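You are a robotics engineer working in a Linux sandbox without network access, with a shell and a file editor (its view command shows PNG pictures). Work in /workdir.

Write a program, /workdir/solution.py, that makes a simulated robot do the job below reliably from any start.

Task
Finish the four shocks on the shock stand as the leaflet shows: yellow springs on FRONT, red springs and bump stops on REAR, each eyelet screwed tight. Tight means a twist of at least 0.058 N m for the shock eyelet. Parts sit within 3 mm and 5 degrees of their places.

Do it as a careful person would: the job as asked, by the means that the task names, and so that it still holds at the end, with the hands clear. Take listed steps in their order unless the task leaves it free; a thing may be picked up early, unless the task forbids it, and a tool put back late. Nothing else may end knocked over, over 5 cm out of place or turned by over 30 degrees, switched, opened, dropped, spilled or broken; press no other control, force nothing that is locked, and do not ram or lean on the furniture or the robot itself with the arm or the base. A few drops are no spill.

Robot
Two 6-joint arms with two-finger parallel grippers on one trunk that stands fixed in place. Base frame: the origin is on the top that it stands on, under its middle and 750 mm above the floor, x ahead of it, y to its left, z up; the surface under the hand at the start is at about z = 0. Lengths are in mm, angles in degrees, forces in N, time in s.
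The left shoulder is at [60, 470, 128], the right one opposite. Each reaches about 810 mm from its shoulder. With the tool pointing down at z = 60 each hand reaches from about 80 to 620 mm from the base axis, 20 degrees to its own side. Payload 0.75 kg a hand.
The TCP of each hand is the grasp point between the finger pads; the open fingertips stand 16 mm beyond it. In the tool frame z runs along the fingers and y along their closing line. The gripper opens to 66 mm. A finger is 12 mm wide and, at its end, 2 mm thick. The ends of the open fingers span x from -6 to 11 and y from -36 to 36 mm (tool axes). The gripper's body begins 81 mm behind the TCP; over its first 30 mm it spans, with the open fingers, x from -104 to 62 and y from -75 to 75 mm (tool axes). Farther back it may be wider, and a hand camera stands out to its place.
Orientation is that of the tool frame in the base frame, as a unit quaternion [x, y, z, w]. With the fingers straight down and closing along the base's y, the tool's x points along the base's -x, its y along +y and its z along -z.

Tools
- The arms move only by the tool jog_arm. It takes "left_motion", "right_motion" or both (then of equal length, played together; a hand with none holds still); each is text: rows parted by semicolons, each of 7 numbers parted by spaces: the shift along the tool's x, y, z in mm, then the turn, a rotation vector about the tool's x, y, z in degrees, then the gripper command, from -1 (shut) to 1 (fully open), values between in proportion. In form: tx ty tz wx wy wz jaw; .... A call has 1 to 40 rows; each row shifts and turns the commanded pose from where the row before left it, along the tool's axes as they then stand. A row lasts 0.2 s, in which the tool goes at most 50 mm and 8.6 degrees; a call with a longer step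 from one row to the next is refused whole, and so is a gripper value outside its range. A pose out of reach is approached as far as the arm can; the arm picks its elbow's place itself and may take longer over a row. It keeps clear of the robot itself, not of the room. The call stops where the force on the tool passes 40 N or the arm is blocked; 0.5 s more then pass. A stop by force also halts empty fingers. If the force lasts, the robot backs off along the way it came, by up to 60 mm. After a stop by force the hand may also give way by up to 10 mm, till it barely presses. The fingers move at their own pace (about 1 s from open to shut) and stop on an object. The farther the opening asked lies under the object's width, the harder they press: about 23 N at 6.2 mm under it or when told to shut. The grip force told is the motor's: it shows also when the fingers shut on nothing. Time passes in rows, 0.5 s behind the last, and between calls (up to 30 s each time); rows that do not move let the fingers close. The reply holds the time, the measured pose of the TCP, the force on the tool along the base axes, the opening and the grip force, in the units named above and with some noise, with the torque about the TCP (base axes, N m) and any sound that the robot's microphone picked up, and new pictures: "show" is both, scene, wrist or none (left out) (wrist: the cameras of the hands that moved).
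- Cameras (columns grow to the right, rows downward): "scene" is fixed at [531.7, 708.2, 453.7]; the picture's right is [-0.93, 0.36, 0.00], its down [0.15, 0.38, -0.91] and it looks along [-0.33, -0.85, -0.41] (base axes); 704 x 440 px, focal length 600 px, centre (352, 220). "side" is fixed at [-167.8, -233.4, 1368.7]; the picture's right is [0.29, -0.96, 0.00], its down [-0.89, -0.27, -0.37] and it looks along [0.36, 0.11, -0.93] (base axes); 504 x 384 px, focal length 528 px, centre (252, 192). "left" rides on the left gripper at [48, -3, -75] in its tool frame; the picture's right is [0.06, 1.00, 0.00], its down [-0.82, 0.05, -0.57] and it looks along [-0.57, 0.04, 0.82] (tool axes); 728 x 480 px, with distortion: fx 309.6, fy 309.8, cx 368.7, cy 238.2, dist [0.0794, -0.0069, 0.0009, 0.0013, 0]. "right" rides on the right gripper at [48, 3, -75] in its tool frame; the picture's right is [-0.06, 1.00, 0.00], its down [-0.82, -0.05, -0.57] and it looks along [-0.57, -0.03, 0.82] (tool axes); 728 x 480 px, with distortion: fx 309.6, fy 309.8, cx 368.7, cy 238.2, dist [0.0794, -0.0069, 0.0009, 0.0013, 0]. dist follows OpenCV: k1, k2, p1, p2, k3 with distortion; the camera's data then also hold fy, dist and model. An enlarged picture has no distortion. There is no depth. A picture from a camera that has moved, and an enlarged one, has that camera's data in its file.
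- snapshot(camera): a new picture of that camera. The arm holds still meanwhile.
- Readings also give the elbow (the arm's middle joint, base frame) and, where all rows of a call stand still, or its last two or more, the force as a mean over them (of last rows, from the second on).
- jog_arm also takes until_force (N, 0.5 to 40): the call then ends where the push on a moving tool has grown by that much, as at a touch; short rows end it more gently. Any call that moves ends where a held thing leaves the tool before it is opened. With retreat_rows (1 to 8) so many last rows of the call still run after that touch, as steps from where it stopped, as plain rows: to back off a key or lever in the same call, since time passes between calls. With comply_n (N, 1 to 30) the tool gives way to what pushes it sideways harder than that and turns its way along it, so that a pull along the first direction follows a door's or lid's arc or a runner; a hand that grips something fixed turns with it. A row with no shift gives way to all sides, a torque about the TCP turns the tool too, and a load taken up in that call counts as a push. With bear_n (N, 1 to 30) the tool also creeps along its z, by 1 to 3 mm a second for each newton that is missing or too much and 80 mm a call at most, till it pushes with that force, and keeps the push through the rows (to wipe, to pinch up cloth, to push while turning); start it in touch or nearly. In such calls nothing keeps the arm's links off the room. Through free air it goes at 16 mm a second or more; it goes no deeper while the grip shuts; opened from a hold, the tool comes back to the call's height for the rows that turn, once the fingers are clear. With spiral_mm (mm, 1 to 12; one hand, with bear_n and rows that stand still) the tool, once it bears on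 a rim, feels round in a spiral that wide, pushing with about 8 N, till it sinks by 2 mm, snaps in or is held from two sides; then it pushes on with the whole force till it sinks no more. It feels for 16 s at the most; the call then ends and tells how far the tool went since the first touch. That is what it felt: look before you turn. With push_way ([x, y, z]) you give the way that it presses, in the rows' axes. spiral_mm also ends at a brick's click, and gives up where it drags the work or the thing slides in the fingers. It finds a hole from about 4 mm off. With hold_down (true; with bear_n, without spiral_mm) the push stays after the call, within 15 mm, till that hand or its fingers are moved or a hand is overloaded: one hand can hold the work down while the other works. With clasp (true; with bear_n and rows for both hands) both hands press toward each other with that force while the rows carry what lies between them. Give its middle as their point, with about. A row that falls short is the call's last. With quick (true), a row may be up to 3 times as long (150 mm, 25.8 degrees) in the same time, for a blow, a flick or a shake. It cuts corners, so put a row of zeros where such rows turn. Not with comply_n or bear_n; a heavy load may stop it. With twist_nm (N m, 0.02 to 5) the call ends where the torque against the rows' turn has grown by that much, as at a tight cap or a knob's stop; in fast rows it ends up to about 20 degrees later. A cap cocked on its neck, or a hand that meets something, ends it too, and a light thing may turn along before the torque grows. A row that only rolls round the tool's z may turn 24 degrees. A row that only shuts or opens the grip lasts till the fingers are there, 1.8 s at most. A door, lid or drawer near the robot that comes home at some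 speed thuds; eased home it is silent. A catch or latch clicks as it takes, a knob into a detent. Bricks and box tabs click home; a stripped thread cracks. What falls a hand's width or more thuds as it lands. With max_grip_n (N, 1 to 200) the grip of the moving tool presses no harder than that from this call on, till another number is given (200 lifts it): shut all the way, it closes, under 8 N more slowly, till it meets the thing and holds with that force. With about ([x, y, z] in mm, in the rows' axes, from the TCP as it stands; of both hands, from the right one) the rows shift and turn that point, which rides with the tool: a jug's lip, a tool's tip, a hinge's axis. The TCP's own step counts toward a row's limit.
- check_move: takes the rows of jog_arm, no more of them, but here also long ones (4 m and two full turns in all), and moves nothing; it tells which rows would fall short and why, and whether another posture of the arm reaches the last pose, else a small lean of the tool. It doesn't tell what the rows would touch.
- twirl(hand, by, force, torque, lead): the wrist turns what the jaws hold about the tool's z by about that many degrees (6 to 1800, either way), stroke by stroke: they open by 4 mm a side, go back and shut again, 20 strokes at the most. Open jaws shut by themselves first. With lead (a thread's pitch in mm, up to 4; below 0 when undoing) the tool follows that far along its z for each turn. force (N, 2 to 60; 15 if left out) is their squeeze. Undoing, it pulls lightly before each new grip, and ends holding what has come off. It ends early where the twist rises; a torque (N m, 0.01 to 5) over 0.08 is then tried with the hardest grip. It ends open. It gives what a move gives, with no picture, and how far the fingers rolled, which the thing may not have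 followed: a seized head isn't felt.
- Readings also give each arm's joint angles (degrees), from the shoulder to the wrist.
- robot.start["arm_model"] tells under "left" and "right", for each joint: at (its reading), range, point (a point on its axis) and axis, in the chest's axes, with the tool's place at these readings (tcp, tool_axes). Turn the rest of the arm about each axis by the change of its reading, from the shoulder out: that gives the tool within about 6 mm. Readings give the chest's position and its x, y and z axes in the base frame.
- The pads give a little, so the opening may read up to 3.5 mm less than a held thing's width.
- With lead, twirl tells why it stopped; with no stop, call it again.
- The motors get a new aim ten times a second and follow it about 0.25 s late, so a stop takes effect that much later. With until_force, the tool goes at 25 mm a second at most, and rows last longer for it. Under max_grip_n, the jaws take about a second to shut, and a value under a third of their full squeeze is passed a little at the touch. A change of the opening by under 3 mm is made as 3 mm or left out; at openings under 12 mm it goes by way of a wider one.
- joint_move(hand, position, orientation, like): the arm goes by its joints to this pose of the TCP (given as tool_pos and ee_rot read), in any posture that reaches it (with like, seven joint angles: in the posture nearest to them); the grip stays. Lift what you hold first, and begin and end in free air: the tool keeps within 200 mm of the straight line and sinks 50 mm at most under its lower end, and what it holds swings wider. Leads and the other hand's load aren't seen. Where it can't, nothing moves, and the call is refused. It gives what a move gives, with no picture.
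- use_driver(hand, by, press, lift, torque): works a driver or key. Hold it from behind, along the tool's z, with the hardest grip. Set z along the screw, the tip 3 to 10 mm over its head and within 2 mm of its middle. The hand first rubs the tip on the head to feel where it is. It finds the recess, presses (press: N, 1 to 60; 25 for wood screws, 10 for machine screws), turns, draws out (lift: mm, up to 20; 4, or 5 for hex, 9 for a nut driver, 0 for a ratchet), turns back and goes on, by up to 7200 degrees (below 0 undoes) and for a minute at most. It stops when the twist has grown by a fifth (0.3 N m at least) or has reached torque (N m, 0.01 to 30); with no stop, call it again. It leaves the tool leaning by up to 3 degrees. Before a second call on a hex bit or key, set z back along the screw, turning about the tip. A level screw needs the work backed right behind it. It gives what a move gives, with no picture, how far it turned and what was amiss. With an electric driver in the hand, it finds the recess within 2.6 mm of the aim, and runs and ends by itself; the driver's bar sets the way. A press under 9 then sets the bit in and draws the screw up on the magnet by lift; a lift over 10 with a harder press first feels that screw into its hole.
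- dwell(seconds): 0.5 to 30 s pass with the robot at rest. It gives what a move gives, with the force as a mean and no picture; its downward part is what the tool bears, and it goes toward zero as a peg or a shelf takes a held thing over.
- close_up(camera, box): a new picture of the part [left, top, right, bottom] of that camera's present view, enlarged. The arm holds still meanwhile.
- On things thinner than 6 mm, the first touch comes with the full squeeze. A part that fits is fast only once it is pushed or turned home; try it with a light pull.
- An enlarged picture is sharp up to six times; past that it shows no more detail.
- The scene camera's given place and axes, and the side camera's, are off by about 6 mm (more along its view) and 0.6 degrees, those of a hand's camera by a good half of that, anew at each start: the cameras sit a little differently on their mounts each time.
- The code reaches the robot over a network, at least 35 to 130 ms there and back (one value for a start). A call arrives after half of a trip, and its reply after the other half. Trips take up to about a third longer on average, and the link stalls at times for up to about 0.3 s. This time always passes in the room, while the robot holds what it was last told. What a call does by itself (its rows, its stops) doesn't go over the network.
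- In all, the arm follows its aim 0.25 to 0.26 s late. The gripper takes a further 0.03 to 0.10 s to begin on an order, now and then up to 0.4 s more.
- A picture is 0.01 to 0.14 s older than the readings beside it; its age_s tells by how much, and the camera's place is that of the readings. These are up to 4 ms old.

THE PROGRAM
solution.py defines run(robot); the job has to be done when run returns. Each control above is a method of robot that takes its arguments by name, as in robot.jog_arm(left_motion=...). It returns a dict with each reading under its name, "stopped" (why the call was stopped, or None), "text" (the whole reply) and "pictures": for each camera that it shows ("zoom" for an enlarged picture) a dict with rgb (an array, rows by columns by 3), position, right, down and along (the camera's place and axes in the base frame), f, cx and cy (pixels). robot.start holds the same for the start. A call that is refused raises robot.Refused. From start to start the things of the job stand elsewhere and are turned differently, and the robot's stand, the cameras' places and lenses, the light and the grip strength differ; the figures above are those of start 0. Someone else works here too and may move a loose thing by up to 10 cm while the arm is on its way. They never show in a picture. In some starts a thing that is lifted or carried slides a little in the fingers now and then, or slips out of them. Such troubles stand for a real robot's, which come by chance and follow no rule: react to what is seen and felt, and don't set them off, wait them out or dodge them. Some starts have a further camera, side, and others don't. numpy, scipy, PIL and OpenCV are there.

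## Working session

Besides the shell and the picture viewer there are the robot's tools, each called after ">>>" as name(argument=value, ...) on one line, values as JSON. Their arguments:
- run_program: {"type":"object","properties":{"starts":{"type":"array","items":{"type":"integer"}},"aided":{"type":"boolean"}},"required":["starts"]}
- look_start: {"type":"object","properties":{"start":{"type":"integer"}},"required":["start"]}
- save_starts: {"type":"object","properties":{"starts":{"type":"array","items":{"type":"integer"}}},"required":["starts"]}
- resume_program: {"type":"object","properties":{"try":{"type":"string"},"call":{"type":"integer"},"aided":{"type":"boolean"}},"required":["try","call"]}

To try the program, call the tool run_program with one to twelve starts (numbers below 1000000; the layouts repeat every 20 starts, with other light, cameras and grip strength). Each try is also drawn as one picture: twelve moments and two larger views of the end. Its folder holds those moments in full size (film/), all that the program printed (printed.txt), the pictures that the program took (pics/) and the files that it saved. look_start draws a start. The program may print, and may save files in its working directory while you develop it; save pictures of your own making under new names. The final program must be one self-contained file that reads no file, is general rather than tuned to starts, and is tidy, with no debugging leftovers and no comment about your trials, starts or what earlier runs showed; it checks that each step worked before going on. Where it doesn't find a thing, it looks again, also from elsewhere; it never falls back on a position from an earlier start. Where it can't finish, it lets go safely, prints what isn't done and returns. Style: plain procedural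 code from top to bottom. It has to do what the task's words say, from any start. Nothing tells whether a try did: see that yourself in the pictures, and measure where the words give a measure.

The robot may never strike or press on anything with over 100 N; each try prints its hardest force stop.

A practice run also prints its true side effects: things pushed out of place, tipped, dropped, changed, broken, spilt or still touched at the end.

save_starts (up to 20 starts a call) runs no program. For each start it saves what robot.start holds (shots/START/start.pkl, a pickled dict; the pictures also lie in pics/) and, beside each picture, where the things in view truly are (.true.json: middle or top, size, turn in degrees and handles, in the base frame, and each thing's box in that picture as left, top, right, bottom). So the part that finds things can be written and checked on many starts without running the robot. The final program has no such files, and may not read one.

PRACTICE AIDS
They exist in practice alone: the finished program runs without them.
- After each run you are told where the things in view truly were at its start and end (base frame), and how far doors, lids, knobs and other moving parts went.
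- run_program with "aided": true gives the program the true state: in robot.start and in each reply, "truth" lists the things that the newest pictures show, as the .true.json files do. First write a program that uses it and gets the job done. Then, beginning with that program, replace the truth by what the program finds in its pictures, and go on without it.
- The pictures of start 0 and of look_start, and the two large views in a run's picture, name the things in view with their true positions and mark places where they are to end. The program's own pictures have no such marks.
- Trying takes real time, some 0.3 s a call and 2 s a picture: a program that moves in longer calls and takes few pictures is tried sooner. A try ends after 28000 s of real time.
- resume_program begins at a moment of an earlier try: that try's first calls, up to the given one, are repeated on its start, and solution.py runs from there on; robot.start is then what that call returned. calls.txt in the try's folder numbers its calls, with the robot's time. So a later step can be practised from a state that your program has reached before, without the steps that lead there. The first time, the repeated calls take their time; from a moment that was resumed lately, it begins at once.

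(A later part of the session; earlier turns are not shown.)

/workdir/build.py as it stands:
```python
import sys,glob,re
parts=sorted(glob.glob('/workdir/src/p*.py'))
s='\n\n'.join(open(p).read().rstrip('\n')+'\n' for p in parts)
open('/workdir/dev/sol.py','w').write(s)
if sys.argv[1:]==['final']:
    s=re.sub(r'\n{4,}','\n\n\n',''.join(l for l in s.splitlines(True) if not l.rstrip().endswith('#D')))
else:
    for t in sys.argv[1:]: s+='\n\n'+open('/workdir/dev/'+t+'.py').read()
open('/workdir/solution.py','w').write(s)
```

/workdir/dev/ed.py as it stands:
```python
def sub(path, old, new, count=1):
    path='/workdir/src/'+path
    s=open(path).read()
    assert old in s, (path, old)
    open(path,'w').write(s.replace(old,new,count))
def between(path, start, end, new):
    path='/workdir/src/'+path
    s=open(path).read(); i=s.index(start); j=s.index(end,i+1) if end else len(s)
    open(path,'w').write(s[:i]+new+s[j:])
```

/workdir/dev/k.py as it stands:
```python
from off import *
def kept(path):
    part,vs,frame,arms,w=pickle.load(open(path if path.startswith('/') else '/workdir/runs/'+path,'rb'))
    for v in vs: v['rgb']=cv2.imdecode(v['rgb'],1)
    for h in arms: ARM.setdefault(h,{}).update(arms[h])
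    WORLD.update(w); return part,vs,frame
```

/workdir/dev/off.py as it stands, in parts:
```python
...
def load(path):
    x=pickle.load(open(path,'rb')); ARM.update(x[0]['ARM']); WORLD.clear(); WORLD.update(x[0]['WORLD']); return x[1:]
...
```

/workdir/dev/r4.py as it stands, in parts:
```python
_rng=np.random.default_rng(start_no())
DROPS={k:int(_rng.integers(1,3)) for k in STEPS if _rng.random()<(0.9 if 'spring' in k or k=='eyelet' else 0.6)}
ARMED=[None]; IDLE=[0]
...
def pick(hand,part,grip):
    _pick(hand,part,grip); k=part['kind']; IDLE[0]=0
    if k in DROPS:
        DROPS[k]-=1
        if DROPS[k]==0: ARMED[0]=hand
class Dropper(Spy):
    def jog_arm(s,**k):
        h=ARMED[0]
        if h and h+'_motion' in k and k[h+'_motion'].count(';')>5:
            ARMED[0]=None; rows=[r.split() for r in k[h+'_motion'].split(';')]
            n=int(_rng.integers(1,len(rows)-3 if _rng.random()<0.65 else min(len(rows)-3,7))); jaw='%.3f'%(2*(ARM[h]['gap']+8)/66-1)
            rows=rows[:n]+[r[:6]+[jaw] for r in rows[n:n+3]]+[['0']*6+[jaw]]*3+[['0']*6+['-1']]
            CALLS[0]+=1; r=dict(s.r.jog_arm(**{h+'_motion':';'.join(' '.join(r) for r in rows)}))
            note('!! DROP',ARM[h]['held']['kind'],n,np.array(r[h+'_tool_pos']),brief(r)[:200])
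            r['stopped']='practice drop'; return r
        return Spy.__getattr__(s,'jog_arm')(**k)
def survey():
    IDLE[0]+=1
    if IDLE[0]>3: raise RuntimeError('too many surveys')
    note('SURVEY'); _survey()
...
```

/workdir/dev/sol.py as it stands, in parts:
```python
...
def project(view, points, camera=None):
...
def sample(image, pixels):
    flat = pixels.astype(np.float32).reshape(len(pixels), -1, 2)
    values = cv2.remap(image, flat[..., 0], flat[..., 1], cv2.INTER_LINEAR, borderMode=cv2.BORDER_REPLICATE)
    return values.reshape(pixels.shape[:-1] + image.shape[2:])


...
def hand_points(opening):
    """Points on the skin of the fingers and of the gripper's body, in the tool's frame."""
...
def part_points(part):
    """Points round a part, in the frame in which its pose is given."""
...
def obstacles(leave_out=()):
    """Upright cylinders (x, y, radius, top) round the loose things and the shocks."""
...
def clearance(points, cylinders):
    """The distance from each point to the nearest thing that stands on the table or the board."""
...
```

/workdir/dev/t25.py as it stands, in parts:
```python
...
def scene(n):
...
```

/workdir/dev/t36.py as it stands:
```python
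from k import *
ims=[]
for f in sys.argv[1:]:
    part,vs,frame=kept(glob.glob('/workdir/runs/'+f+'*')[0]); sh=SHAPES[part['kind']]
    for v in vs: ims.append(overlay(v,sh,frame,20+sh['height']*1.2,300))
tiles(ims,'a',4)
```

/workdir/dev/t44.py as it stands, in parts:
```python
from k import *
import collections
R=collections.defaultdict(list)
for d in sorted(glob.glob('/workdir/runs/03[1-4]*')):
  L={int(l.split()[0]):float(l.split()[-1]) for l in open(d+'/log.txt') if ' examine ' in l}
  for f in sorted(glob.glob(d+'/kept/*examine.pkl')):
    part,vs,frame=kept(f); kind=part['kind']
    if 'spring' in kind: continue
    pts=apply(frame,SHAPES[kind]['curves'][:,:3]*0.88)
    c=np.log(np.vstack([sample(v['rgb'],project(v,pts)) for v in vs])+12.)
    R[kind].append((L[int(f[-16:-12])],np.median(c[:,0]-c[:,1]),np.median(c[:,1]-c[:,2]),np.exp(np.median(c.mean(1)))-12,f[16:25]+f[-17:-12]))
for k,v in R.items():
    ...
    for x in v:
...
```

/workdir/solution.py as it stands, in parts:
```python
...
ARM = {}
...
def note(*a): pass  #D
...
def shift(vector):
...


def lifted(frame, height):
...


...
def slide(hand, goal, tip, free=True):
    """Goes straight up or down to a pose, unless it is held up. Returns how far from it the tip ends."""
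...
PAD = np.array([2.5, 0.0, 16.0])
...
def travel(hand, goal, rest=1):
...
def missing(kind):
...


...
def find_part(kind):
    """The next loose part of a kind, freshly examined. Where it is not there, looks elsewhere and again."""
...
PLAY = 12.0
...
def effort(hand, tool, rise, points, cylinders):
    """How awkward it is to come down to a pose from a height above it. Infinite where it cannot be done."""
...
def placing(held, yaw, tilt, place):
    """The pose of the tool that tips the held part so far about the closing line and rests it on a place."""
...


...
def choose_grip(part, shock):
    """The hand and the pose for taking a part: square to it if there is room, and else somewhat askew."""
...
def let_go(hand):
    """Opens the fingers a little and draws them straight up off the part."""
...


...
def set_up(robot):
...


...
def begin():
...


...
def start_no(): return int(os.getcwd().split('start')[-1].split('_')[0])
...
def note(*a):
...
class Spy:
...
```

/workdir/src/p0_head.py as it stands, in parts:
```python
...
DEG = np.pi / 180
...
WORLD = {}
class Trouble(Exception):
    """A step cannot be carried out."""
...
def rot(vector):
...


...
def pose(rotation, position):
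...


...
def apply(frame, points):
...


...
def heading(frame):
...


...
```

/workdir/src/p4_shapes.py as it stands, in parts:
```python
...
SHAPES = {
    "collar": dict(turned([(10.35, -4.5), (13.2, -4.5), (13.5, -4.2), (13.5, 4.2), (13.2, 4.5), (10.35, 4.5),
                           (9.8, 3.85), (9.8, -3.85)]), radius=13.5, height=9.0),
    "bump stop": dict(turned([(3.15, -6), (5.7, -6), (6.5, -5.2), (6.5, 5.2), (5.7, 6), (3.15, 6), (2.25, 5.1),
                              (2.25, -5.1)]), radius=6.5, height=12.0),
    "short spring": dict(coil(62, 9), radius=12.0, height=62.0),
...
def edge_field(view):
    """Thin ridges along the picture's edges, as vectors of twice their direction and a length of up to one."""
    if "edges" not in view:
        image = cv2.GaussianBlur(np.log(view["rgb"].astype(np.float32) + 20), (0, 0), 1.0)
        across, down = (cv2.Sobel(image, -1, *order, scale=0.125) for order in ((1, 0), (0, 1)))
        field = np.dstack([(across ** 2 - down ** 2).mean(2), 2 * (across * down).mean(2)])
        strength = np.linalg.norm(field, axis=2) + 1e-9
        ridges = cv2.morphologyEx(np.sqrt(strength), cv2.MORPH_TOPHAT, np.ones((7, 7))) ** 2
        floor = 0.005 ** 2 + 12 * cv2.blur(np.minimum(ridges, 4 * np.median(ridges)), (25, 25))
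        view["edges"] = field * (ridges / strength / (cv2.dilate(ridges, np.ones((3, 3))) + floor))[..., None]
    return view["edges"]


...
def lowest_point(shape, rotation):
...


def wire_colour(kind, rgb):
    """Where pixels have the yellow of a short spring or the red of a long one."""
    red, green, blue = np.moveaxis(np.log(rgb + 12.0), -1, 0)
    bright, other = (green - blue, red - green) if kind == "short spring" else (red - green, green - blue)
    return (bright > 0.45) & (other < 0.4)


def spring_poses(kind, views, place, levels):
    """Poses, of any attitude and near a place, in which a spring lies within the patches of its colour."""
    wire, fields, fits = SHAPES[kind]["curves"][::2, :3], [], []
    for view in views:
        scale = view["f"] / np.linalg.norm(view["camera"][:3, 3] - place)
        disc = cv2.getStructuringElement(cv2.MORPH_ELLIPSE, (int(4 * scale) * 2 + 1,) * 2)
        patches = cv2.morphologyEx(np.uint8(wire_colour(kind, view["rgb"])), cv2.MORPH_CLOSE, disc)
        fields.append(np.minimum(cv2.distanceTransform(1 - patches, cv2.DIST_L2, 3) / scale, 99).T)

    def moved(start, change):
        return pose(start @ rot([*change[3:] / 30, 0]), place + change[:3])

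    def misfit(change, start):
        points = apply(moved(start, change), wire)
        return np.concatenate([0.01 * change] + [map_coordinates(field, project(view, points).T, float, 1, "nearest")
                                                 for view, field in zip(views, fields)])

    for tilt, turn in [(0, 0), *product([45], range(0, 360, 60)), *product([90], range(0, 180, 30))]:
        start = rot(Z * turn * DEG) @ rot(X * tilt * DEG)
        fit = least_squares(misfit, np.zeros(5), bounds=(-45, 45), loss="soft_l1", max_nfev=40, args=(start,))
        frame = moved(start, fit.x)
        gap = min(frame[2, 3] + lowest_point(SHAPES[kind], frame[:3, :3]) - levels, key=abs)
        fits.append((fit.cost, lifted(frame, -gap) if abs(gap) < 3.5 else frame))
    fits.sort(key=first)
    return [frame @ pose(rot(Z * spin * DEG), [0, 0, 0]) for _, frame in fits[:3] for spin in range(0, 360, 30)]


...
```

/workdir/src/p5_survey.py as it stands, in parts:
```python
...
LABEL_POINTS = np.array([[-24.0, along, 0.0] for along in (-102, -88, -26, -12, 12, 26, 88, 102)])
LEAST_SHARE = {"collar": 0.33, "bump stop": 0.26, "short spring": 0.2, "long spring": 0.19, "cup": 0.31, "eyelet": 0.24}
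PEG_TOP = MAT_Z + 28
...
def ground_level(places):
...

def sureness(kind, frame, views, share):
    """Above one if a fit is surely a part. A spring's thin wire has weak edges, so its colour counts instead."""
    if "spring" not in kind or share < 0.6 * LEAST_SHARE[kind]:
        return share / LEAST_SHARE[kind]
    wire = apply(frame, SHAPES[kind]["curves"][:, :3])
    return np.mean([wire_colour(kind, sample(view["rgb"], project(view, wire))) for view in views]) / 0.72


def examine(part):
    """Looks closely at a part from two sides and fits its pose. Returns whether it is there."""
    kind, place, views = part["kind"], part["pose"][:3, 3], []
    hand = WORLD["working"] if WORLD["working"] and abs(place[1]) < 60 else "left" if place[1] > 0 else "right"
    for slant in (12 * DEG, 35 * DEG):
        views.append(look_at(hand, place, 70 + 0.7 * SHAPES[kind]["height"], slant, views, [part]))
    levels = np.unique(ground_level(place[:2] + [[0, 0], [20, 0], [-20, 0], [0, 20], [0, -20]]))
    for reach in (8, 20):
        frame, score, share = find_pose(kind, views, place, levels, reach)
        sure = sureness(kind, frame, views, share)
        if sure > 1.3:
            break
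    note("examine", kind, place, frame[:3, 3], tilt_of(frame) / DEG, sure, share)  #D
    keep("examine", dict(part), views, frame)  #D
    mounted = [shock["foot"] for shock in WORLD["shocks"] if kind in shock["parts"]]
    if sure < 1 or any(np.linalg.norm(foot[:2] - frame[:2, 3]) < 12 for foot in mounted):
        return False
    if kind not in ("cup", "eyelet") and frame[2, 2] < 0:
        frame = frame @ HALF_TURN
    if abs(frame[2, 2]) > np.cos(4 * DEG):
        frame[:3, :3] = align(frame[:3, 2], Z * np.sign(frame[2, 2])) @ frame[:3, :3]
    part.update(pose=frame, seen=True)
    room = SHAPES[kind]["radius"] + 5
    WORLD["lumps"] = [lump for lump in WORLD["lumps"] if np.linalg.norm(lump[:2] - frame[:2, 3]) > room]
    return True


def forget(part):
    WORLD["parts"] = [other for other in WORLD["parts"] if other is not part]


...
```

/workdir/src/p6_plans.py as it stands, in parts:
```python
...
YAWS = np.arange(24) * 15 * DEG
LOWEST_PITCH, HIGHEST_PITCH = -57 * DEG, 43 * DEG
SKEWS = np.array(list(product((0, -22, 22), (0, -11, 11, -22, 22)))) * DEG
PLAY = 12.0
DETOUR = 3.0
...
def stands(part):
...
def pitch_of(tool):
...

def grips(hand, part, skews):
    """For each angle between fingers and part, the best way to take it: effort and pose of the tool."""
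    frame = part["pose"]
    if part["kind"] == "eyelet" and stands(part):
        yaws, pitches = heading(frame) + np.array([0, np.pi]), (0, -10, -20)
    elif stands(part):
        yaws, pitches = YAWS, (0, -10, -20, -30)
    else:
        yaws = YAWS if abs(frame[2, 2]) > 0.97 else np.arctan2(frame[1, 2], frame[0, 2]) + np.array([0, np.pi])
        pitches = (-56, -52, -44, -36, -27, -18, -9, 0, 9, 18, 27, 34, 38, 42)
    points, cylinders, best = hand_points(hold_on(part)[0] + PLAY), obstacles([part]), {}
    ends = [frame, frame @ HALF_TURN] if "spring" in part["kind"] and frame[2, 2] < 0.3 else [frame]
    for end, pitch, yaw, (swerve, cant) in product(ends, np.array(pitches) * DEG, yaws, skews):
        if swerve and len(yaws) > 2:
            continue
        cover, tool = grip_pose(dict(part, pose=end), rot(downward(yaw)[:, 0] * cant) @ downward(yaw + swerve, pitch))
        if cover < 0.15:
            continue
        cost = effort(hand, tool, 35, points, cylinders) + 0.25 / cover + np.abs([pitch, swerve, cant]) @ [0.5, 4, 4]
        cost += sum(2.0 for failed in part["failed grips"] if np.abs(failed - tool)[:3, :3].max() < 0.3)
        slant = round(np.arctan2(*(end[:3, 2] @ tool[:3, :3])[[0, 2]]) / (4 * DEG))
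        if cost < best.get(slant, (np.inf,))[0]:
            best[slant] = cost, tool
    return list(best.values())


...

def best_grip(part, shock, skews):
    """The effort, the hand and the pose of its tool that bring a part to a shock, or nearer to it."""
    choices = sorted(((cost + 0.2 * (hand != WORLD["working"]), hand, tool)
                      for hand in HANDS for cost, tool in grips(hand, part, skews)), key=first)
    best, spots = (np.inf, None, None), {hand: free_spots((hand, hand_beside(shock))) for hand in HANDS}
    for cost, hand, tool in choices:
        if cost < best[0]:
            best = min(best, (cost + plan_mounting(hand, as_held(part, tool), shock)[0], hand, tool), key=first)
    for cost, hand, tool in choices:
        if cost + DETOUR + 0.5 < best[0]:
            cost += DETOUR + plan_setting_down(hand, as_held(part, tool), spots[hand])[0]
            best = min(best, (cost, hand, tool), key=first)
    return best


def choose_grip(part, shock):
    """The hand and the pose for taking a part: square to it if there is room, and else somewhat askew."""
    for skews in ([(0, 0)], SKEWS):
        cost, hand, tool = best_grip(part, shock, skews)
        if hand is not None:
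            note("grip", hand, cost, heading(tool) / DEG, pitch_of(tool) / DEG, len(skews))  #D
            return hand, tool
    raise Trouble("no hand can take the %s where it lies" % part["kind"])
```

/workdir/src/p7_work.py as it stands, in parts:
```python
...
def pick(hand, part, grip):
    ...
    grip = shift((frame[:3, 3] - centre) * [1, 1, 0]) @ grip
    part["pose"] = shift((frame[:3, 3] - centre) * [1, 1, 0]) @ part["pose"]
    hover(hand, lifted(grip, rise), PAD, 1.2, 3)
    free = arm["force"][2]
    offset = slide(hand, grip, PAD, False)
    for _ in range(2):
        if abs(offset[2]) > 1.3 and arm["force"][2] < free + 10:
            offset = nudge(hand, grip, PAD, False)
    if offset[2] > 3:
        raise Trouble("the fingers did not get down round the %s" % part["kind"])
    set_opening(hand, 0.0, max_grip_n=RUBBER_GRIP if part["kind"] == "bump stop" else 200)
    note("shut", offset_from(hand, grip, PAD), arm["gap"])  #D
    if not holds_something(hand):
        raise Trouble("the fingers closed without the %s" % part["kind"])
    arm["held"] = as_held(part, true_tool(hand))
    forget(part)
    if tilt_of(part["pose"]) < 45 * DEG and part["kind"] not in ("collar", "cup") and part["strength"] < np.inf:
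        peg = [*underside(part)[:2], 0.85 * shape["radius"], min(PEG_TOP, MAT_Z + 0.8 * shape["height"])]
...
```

```bash
cd /workdir; cat > /tmp/e7.py <<'EOF'
import sys; sys.path.insert(0,'/workdir/dev')
from ed import *
between('p4_shapes.py','def wire_colour(','def spring_poses(','''def has_colour(kind, rgb):
    """Where pixels have a colour that a kind of part can have."""
    red, green, blue = np.moveaxis(np.log(rgb + 12.0), -1, 0)
    warm, yellow = red - green, green - blue
    grey = (np.abs(warm) < 0.25) & (np.abs(yellow) < 0.25)
    return {"collar": warm + yellow > 0, "bump stop": warm < -0.25, "short spring": (yellow > 0.45) & (warm < 0.4),
            "long spring": (warm > 0.45) & (yellow < 0.4), "cup": grey, "eyelet": grey}[kind]


''')
sub('p4_shapes.py','np.uint8(wire_colour(','np.uint8(has_colour(')
between('p5_survey.py','def sureness(','def examine(','''def sureness(kind, frame, views, share):
    """Above one if a fit is surely a part. A spring's thin wire has weak edges, so its colour counts the most."""
    points = apply(frame, SHAPES[kind]["curves"][:, :3] * (1 if "spring" in kind else 0.92))
    coloured = np.mean([has_colour(kind, sample(view["rgb"], project(view, points))) for view in views])
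    if "spring" in kind:
        return coloured / 0.72 * (share > 0.6 * LEAST_SHARE[kind])
    return share / LEAST_SHARE[kind] * (coloured > 0.5)


''')
sub('p5_survey.py','"eyelet": 0.24}','"eyelet": 0.26}')
sub('p7_work.py','    if offset[2] > 3:\n','    if offset[2] > (7 if "spring" in part["kind"] else 3):\n')
# last resort: all pitches
sub('p6_plans.py','def grips(hand, part, skews):','def grips(hand, part, cramped):')
between('p6_plans.py','''    if part["kind"] == "eyelet" and stands(part):
        yaws, pitches''','    points, cylinders, best = hand_points(hold_on','''    if part["kind"] == "eyelet" and stands(part):
        yaws, pitches = heading(frame) + np.array([0, np.pi]), UPRIGHT_PITCHES[:3]
    else:
        yaws = YAWS if abs(frame[2, 2]) > 0.97 else np.arctan2(frame[1, 2], frame[0, 2]) + np.array([0, np.pi])
        pitches = UPRIGHT_PITCHES if stands(part) else PITCHES
''')
sub('p6_plans.py','''    for end, pitch, yaw, (swerve, cant) in product(ends, np.array(pitches) * DEG, yaws, skews):
        if swerve and len(yaws) > 2:
            continue
''','''    swerves, cants = [0], [0]
    if cramped:
        pitches, swerves, cants = PITCHES, SKEWS[:1 if len(yaws) > 2 else 3], SKEWS
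    for end, pitch, yaw, swerve, cant in product(ends, pitches, yaws, swerves, cants):
''')
sub('p6_plans.py','SKEWS = np.array(list(product((0, -22, 22), (0, -11, 11, -22, 22)))) * DEG\n','''PITCHES = np.array([-56, -52, -44, -36, -27, -18, -9, 0, 9, 18, 27, 34, 38, 42]) * DEG
UPRIGHT_PITCHES = np.array([0, -10, -20, -30]) * DEG
SKEWS = np.array([0, -22, 22, -11, 11]) * DEG
''')
sub('p6_plans.py','def best_grip(part, shock, skews):','def best_grip(part, shock, cramped):')
sub('p6_plans.py','grips(hand, part, skews))','grips(hand, part, cramped))')
sub('p6_plans.py','''    for skews in ([(0, 0)], SKEWS):
        cost, hand, tool = best_grip(part, shock, skews)''','''    for cramped in (False, True):
        cost, hand, tool = best_grip(part, shock, cramped)''')
sub('p6_plans.py','len(skews))','cramped)')
sub('p6_plans.py','''    raise Trouble("no hand can take''','''    forget(part)
    WORLD["searched"].append((part["kind"], part["pose"][:3, 3]))
    raise Trouble("no hand can take''')
EOF
python3 /tmp/e7.py; python3 build.py hooks r4; sed -i 's/np.median(c\[:,0\]-c\[:,1\]),np.median/np.mean([has_colour(kind,sample(v["rgb"],project(v,apply(frame,SHAPES[kind]["curves"][:,:3]*0.92)))) for v in vs]),np.median/' dev/t44.py; python3 dev/t44.py | grep -vE "^    \[ +0.(1|39|4)"
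cat > dev/t45.py <<'EOF'
from t25 import *
scene(int(sys.argv[1])); kind=sys.argv[2].replace('_',' '); tilt=float(sys.argv[3]); WORLD.update(parts=[],lumps=[]); sh=SHAPES[kind]
rng=np.random.default_rng(0)
print(WORLD['board'],WORLD['leaflet'])
ys=np.arange(-520,1,40)
print('     '+' '.join('%4d'%y for y in ys))
for x in eval(sys.argv[4]):
    row=[]
    for y in ys:
        R=rot(Z*rng.uniform(0,6.3))@rot(X*tilt*DEG); xy=np.array([x,y*1.])
        part={'kind':kind,'pose':pose(R,[*xy,ground_level(xy)-lowest_point(sh,R)]),'failed grips':[],'strength':1}
        if clearance(part_points(part),obstacles()[3:]).min()<0 or len(set(ground_level(part_points(part)[:,:2])))>1: row.append('-'); continue
        r='X'
        for cr in (False,True):
            g=[(c,t) for h in ['right'] for c,t in grips(h,part,cr)]
            if g: r=('c' if cr else '')+'%d'%round(pitch_of(min(g,key=first)[1])/DEG); break
        row.append(r)
    print('%4d '%x+' '.join('%4s'%r for r in row),flush=True)
EOF
(timeout 400 python3 dev/t45.py 34 collar 0 "(70,100,130,160,190,220)" > /tmp/a1.txt 2>&1 &); timeout 400 python3 dev/t45.py 34 collar 0 "(470,510,550,590)"; sleep 30; cat /tmp/a1.txt
```

```text
collar 63 true min [  0.46   0.74   0.21  27.65] max [   0.61    1.00    1.11  137.58]
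    [  0.20   0.15   0.00  49.33] 2_start46/0196
    [  0.29   0.00  -0.03 211.34] 4_start49/0116
bump stop 29 true min [  0.36   0.96   0.35  53.43] max [   0.63    1.00    0.59  157.51]
cup 46 true min [ 0.39  0.91 -0.11 36.32] max [   0.61    1.00    0.06  132.61]
eyelet 50 true min [  0.35   0.99  -0.03 141.91] max [   0.59    1.00    0.10  254.00]
    [  0.20   0.99  -0.05 116.45] 4_start56/1316
    [  0.21   1.00  -0.10 166.40] 4_start56/1182
    [  0.22   0.99  -0.07 224.12] 4_start56/1142
    [  0.23   0.29  -0.04 116.27] 4_start56/1272
    [  0.23   1.00  -0.01 232.14] 4_start56/1135
    [  0.24   0.15  -0.03 100.48] 4_start56/1266
    [  0.24   0.16  -0.04 103.94] 4_start56/1254
    [  0.25   0.19  -0.03 103.01] 4_start56/1242
    [  0.28   0.19  -0.03 123.92] 4_start56/1260
    [  0.29   0.26  -0.03 129.66] 4_start56/1248
    [  0.35   1.00  -0.03 229.18] 2_start46/0641
(array([ 209.30, -279.70]), array([ 489.70,  339.70])) (np.float64(525.0), np.float64(-200.0), np.float64(260.0))
     -520 -480 -440 -400 -360 -320 -280 -240 -200 -160 -120  -80  -40    0
 470    0    0  -10  -20  -20  -20    -    0    0    0    0    0  -10  -20
 510    0    0  -10  -20  -20  -20    0    0  -20  -20  -20  -20  -20  -30
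 550    0    0  -10  -20  -20  -20    0  -20  -30  -20  -20  -30  -30  -30
 590    0    0  -10  -20  -20  -20  -10  -30  -30  -30  -30  -30  -30 c-44
```

```bash
sleep 60; cat /tmp/a1.txt; cd /workdir; python3 - <<'EOF'
import sys; sys.path.insert(0,'dev')
import pickle
s=pickle.load(open('/workdir/shots/14/start.pkl','rb')); print(list(s['pictures']))
EOF
cp runs/034_start54/film.png v/b.png; python3 -c "
from PIL import Image
im=Image.open('/workdir/runs/034_start54/film.png'); print(im.size)"; ls runs/034_start54/film | head -20
```

```text
['scene', 'right', 'left', 'side']
(1280, 1000)
00_0s.png
01_18s.png
02_56s.png
03_79s.png
04_108s.png
05_150s.png
06_179s.png
07_237s.png
08_286s.png
09_359s.png
10_456s.png
11_526s.png
```

```bash
sleep 100; cat /tmp/a1.txt; ps aux | grep t45 | head -3
```

```text
(array([ 209.30, -279.70]), array([ 489.70,  339.70])) (np.float64(525.0), np.float64(-200.0), np.float64(260.0))
     -520 -480 -440 -400 -360 -320 -280 -240 -200 -160 -120  -80  -40    0
  70    X    X    X    X    X  c42  -30  -30  -30  -30  -30 c-52 c-52 c-52
agent     7638  0.0  0.0   7696  3268 ?        S    09:11   0:00 timeout 400 python3 dev/t45.py 34 collar 0 (70,100,130,160,190,220)
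agent     7687  0.0  0.0   4320  2684 ?        S    09:15   0:00 grep t45
```

View /workdir/runs/034_start54/film.png

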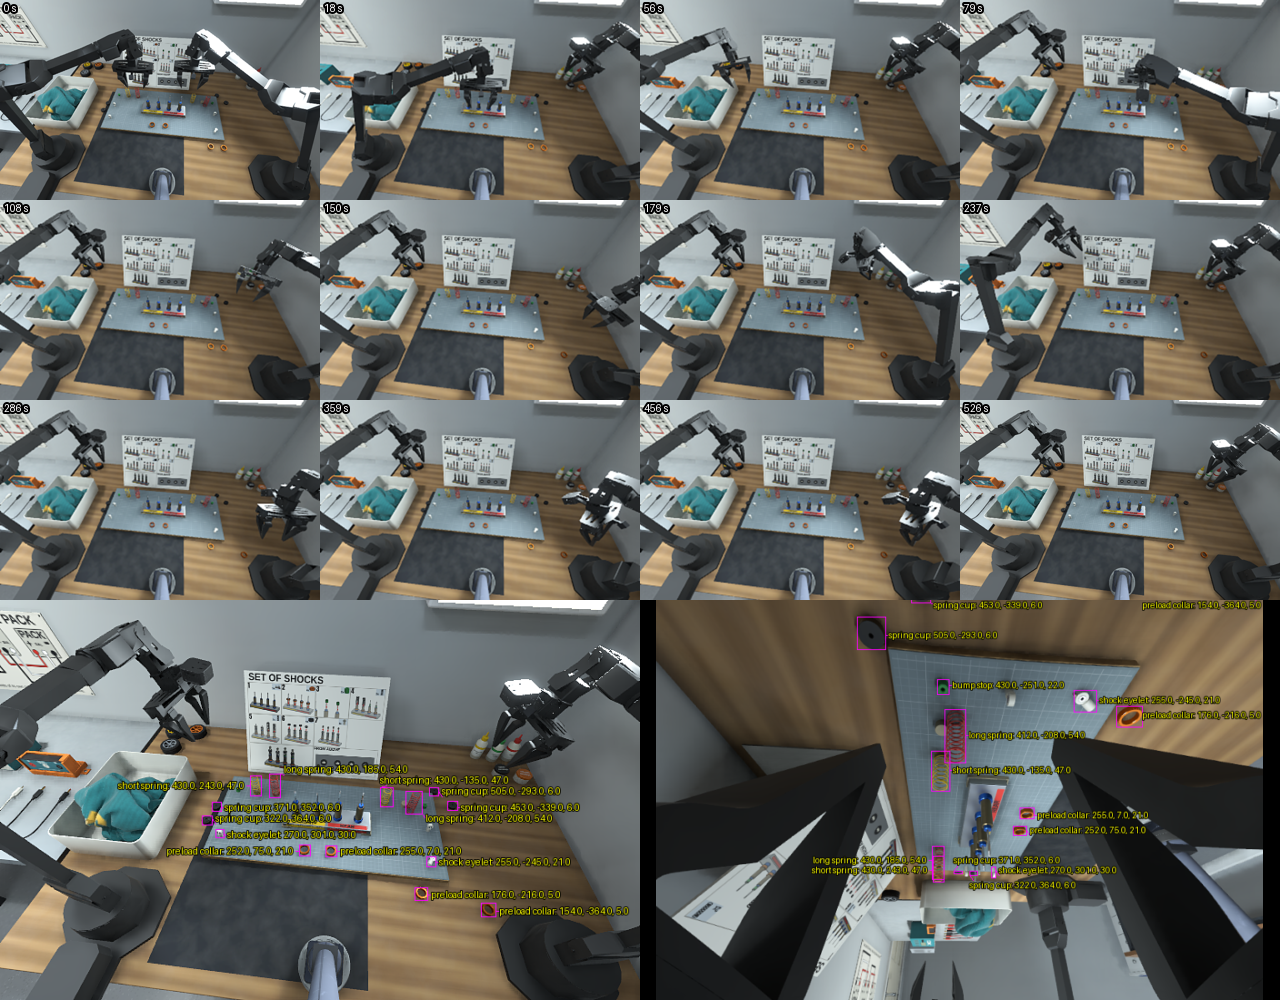

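```bash
cd /workdir; pkill -f dev/t45.py; sed -i 's/^ys=np.arange(-520,1,40)/ys=eval(sys.argv[5])/' dev/t45.py; (timeout 500 python3 dev/t45.py 34 collar 0 "(100,130,154)" "(-420,-390,-364,-340,-300)" > /tmp/a1.txt 2>&1 &); timeout 500 python3 dev/t45.py 34 collar 0 "(175,200,230)" "(-470,-420,-390,-364,-340,-300)"; sleep 100; cat /tmp/a1.txt
```

```text
(array([ 209.30, -279.70]), array([ 489.70,  339.70])) (np.float64(525.0), np.float64(-200.0), np.float64(260.0))
     -470 -420 -390 -364 -340 -300
 175    X  c42  c34  c34  -30  -20
 200  c38  c38  c34  -30  -30  -20
 230  c38  -30  -30  -30  -20  -20
(array([ 209.30, -279.70]), array([ 489.70,  339.70])) (np.float64(525.0), np.float64(-200.0), np.float64(260.0))
     -420 -390 -364 -340 -300
 100    X    X    X  c42  c34
 130    X    X  c42  c34  c27
 154    X  c42  c38  c34  -30
```

```bash
cd /workdir
cat > dev/r5.py <<'EOF'
_run5=run
def plant(kind,spot):
    part=find_part(kind); hand,grip=choose_grip(part,missing(kind)[0]); pick(hand,part,grip); held=ARM[hand]['held']
    pts,cyl=hand_points(held['width']+PLAY),obstacles()
    yaw=min(YAWS,key=lambda y:effort(hand,placing(held,y,0.0,np.array(spot,float)),35,pts,cyl))
    goal=placing(held,yaw,0.0,np.array(spot,float)+Z*2); travel(hand,lifted(goal,15),rest=3); slide(hand,goal,PAD); let_go(hand)
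    WORLD['lost'].append((kind,np.array(spot,float)+[60,0,0])); note('PLANTED',kind,spot)
def run(robot):
    if start_no()<100: return _run5(robot)
    try:
        set_up(Spy(robot)); begin()
        plant('cup',[140,-110,0]); plant('collar',[150,-230,0]); 
        WORLD['parts'].sort(key=lambda p:-p['pose'][1,3])
        for p in WORLD['parts']: p['pose'][1,3]*=1
        cups=[p for p in WORLD['parts'] if p['kind']=='cup']
        for p in cups[1:]: forget(p)
        plant('cup',[130,60,0])
        for i in range(3):
            IDLE[0]=0; survey()
            for p in WORLD['parts']:
                if p['kind'] in('cup','collar'): note('guess',p['kind'],p['pose'][:2,3],p['strength'])
        for spot in ([140,-110,6],[130,60,6]):
            examine({'kind':'cup','pose':shift(spot),'strength':1,'seen':False,'failed grips':[]})
    except Exception: note(traceback.format_exc())
    note('END')
EOF
sed -i 's/^DROPS={k:int(_rng.integers(1,3)) for k in STEPS if _rng.random()/DROPS={k:int(_rng.integers(1,3)) for k in STEPS if start_no()<100 and _rng.random()/; s/len(rows)-3 if _rng.random()<0.65/min(len(rows)-3,33) if _rng.random()<0.65/' dev/r4.py; python3 build.py hooks r4 r5; python3 -m py_compile solution.py
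```

```text
(no output)
```

>>> run_program(starts=[54,107,43])

```text
start 54: the program ran to its end; ended at 2622 s after 1326 calls; force stops 0; side effects: none; picture: runs/035_start54/film.png
truly, at the start (base frame, mm): preload collar middle [252.0, 75.0, 21.0], turned -64.0 degrees; short spring middle [430.0, 243.0, 47.0], turned -90.0 degrees; spring cup middle [371.0, 352.0, 6.0], turned -82.0 degrees; preload collar middle [176.0, -277.0, 5.0], turned -38.0 degrees; short spring middle [430.0, -135.0, 47.0], turned -90.0 degrees; spring cup middle [505.0, -293.0, 6.0], turned -36.0 degrees; preload collar middle [255.0, 7.0, 21.0], turned -132.0 degrees; long spring middle [430.0, 185.0, 54.0], turned -90.0 degrees; spring cup middle [322.0, 364.0, 6.0], turned 17.0 degrees; preload collar middle [176.0, -216.0, 5.0], turned 156.0 degrees; long spring middle [412.0, -208.0, 54.0], turned -15.0 degrees; spring cup middle [453.0, -339.0, 6.0], turned 176.0 degrees; shock eyelet middle [270.0, 301.0, 30.0], turned -90.0 degrees; shock eyelet middle [255.0, -245.0, 21.0], turned 56.0 degrees; shock eyelet middle [350.0, 301.0, 30.0], turned -90.0 degrees; shock eyelet middle [350.0, -251.0, 30.0], turned -90.0 degrees
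truly, at the end (base frame, mm): preload collar middle [351.0, 109.0, 50.0], turned -33.0 degrees; short spring middle [351.0, 108.0, 86.0], turned -77.0 degrees; spring cup middle [351.0, 53.0, 120.0], turned -41.0 degrees; preload collar middle [350.0, -3.0, 50.0], turned 91.0 degrees; short spring middle [350.0, 53.0, 86.0], turned -154.0 degrees; spring cup middle [351.0, -4.0, 134.0], turned 95.0 degrees; preload collar middle [351.0, 53.0, 50.0], turned -43.0 degrees; long spring middle [350.0, -59.0, 93.0], turned -61.0 degrees; spring cup middle [351.0, 108.0, 120.0], turned 10.0 degrees; bump stop middle [351.0, -3.0, 108.0], turned -94.0 degrees; preload collar middle [350.0, -59.0, 50.0], turned 37.0 degrees; long spring middle [351.0, -3.0, 93.0], turned 29.0 degrees; spring cup middle [351.0, -59.0, 134.0], turned -35.0 degrees; bump stop middle [351.0, -59.0, 108.0], turned -146.0 degrees; shock eyelet middle [351.0, -3.0, 154.0], turned 93.0 degrees; shock eyelet middle [351.0, 109.0, 140.0], turned -89.0 degrees
Mishap: the right arm was stopped: practice drop.
Mishap: the collar is no longer where it was.
Mishap: the left arm was stopped: practice drop.
Mishap: the left arm was stopped: practice drop.
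Mishap: the right arm was stopped: practice drop.
The eyelet of the outer REAR shock is tight at 0.14 N m.
Mishap: the right arm was stopped: practice drop.
The eyelet of the inner REAR shock is tight at 0.11 N m.
The eyelet of the inner FRONT shock is tight at 0.13 N m.
The eyelet of the outer FRONT shock is tight at 0.15 N m.
All four shocks are finished.

start 107: the program ran to its end; ended at 259 s after 110 calls; force stops 0; side effects: shock cup is still touched; picture: runs/035_start107/film.png
truly, at the start (base frame, mm): preload collar middle [227.0, 97.0, 21.0], turned 24.0 degrees; short spring middle [430.0, 165.0, 47.0], turned -93.0 degrees; spring cup middle [410.0, -59.0, 22.0], turned -171.0 degrees; preload collar middle [359.0, -376.0, 21.0], turned -129.0 degrees; short spring middle [430.0, -235.0, 47.0], turned -90.0 degrees; spring cup middle [221.0, -334.0, 22.0], turned 108.0 degrees; preload collar middle [199.0, 149.0, 12.0], turned 104.0 degrees; long spring middle [416.0, 67.0, 54.0], turned -40.0 degrees; spring cup middle [344.0, 98.0, 22.0], turned -94.0 degrees; bump stop middle [430.0, 201.0, 22.0], turned -90.0 degrees; preload collar middle [502.0, -327.0, 12.0], turned -132.0 degrees; long spring middle [430.0, -293.0, 54.0], turned -90.0 degrees; spring cup middle [202.0, -267.0, 12.0], turned -39.0 degrees; bump stop middle [430.0, -351.0, 22.0], turned -90.0 degrees; shock eyelet middle [270.0, 201.0, 30.0], turned -90.0 degrees; shock eyelet middle [270.0, -351.0, 30.0], turned -90.0 degrees
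truly, at the end (base frame, mm): preload collar middle [227.0, 97.0, 21.0], turned 24.0 degrees; short spring middle [430.0, 165.0, 47.0], turned -93.0 degrees; spring cup middle [410.0, -59.0, 22.0], turned -171.0 degrees; preload collar middle [150.0, -234.0, 5.0], turned -160.0 degrees; short spring middle [430.0, -235.0, 47.0], turned -90.0 degrees; spring cup middle [141.0, -114.0, 6.0], turned 93.0 degrees; preload collar middle [199.0, 149.0, 12.0], turned 104.0 degrees; long spring middle [416.0, 67.0, 54.0], turned -40.0 degrees; spring cup middle [343.0, 99.0, 34.0], turned -95.0 degrees; bump stop middle [430.0, 201.0, 22.0], turned -90.0 degrees; preload collar middle [502.0, -327.0, 12.0], turned -132.0 degrees; long spring middle [430.0, -293.0, 54.0], turned -90.0 degrees; spring cup middle [202.0, -267.0, 12.0], turned -39.0 degrees; bump stop middle [430.0, -351.0, 22.0], turned -90.0 degrees; shock eyelet middle [270.0, 201.0, 30.0], turned -90.0 degrees; shock eyelet middle [270.0, -351.0, 30.0], turned -90.0 degrees

start 43: the program ran to its end; ended at 857 s after 381 calls; force stops 0; side effects: none; picture: runs/035_start43/film.png
truly, at the start (base frame, mm): preload collar middle [301.0, 266.0, 21.0], turned 169.0 degrees; short spring middle [430.0, 243.0, 47.0], turned -90.0 degrees; spring cup middle [196.0, 260.0, 6.0], turned 13.0 degrees; preload collar middle [250.0, -188.0, 21.0], turned 78.0 degrees; short spring middle [430.0, -135.0, 47.0], turned -90.0 degrees; spring cup middle [391.0, -320.0, 6.0], turned -54.0 degrees; preload collar middle [260.0, 51.0, 21.0], turned -153.0 degrees; long spring middle [430.0, 185.0, 54.0], turned -90.0 degrees; spring cup middle [251.0, 255.0, 22.0], turned 140.0 degrees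; bump stop middle [414.0, 282.0, 22.0], turned -107.0 degrees; preload collar middle [343.0, -311.0, 5.0], turned 26.0 degrees; long spring middle [430.0, -193.0, 54.0], turned -90.0 degrees; spring cup middle [223.0, -298.0, 6.0], turned -152.0 degrees; bump stop middle [430.0, -251.0, 22.0], turned -90.0 degrees; shock eyelet middle [270.0, 301.0, 30.0], turned -90.0 degrees; shock eyelet middle [270.0, -251.0, 30.0], turned -90.0 degrees
truly, at the end (base frame, mm): preload collar middle [350.0, 109.0, 51.0], turned 154.0 degrees; short spring middle [430.0, 243.0, 47.0], turned -90.0 degrees; spring cup middle [196.0, 260.0, 6.0], turned 13.0 degrees; preload collar middle [350.0, -3.0, 51.0], turned 75.0 degrees; short spring middle [430.0, -135.0, 47.0], turned -90.0 degrees; spring cup middle [391.0, -320.0, 6.0], turned -54.0 degrees; preload collar middle [350.0, 53.0, 51.0], turned -77.0 degrees; long spring middle [430.0, 185.0, 54.0], turned -90.0 degrees; spring cup middle [251.0, 255.0, 22.0], turned 140.0 degrees; bump stop middle [392.0, 89.0, 22.0], turned -175.0 degrees; preload collar middle [350.0, -59.0, 51.0], turned 174.0 degrees; long spring middle [430.0, -193.0, 54.0], turned -90.0 degrees; spring cup middle [223.0, -298.0, 6.0], turned -152.0 degrees; bump stop middle [350.0, -59.0, 108.0], turned -119.0 degrees; shock eyelet middle [270.0, 301.0, 30.0], turned -90.0 degrees; shock eyelet middle [270.0, -251.0, 30.0], turned -90.0 degrees
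Mishap: the left arm was stopped: practice drop.
Mishap: no hand can take the bump stop where it lies.
Mishap: no hand can take the bump stop where it lies.
Mishap: no hand can take the bump stop where it lies.
Traceback (most recent call last):
  File "solution.py", line 1827, in bring_part
    part = find_part(kind)
  File "solution.py", line 1396, in find_part
    survey()
    ~~~~~~^^
  File "solution.py", line 2102, in survey
    if IDLE[0]>3: raise RuntimeError('too many surveys')
                  ^^^^^^^^^^^^^^^^^^^^^^^^^^^^^^^^^^^^^^
RuntimeError: too many surveys
```

```bash
cd /workdir; tail -12 runs/035_start107/log.txt | cut -c1-150; grep -E "DROP|TROUBLE|grip|set down" runs/035_start54/log.txt | sed -E 's/ +/ /g; s/\[ /[/g' | cut -c1-100 | head -16; grep -E "DROP|examine bump" runs/035_start43/log.txt | sed -E 's/ +/ /g; s/\[ /[/g' | cut -c1-130; python3 dev/t36.py $(ls runs/035_start43/kept/*examine.pkl | tail -1 | sed 's/runs\///; s/_exam.*//')
```

```text
    ~~~~~^^^^^^^^^^^^^^^^^^
  File "solution.py", line 2117, in plant
    goal=placing(held,yaw,0.0,np.array(spot,float)+Z*2); travel(hand,lifted(goal,15),rest=3); slide(hand,goal,PAD); let_go(hand)
                                                         ~~~~~~^^^^^^^^^^^^^^^^^^^^^^^^^^^^^
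  File "solution.py", line 807, in travel
    follow(hand, plan_travel(hand, goal), rest=rest)
                 ~~~~~~~~~~~^^^^^^^^^^^^
  File "solution.py", line 793, in plan_travel
    raise Trouble("the %s hand has no free way" % hand)
<run_path>.Trouble: the right hand has no free way

 110  183 END
 56 96 grip right 3.57 180.00 -20.00 False
 65 108 !! DROP collar 6 [197.50 -256.70 168.50] head pan, tilt: [5.3, 51.4] | heard: thud
 65 108 TROUBLE the right arm was stopped: practice drop
 74 120 grip right 3.17 180.00 -20.00 False
 108 172 grip left 3.52 -150.00 -10.00 False
 113 181 TROUBLE the collar is no longer where it was
 163 267 grip right 4.28 -75.00 -20.00 False
 199 327 grip left 3.33 -150.00 -10.00 False
 239 390 grip left 2.83 -75.00 -10.00 False
 273 444 grip right 3.00 105.00 0.00 False
 307 504 grip left 3.02 -75.00 -10.00 False
 316 521 !! DROP bump stop 5 [439.40 220.50 153.70] head pan, tilt: [5.3, 51.4]
 316 521 TROUBLE the left arm was stopped: practice drop
 365 603 grip left 9.91 -148.85 -18.00 False
 375 618 set down [240.00 135.00 16.00] 240.00 -90.00 -17.82 5.29
 391 652 grip left 7.10 60.56 42.00 False
 190 332 examine bump stop [430.32 -247.08 22.00] [430.04 -246.07 21.78] 0.25 2.04 0.53
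 222 395 examine bump stop [414.10 287.26 22.00] [414.01 286.99 21.98] 0.08 2.11 0.55
 230 412 !! DROP bump stop 11 [380.80 38.80 177.40] heard: thud
 277 493 examine bump stop [394.76 93.01 22.00] [392.24 94.09 21.79] 89.98 1.85 0.48
 323 582 examine bump stop [395.00 94.14 22.00] [392.18 94.11 21.82] 89.99 1.83 0.48
 369 671 examine bump stop [436.90 523.67 6.00] [419.93 518.92 9.46] 61.72 0.36 0.09
 375 699 examine bump stop [406.52 525.19 6.00] [407.58 536.54 7.32] 71.79 0.61 0.16
 381 714 examine bump stop [395.84 83.90 22.00] [392.28 94.00 21.84] 90.47 2.05 0.53
```

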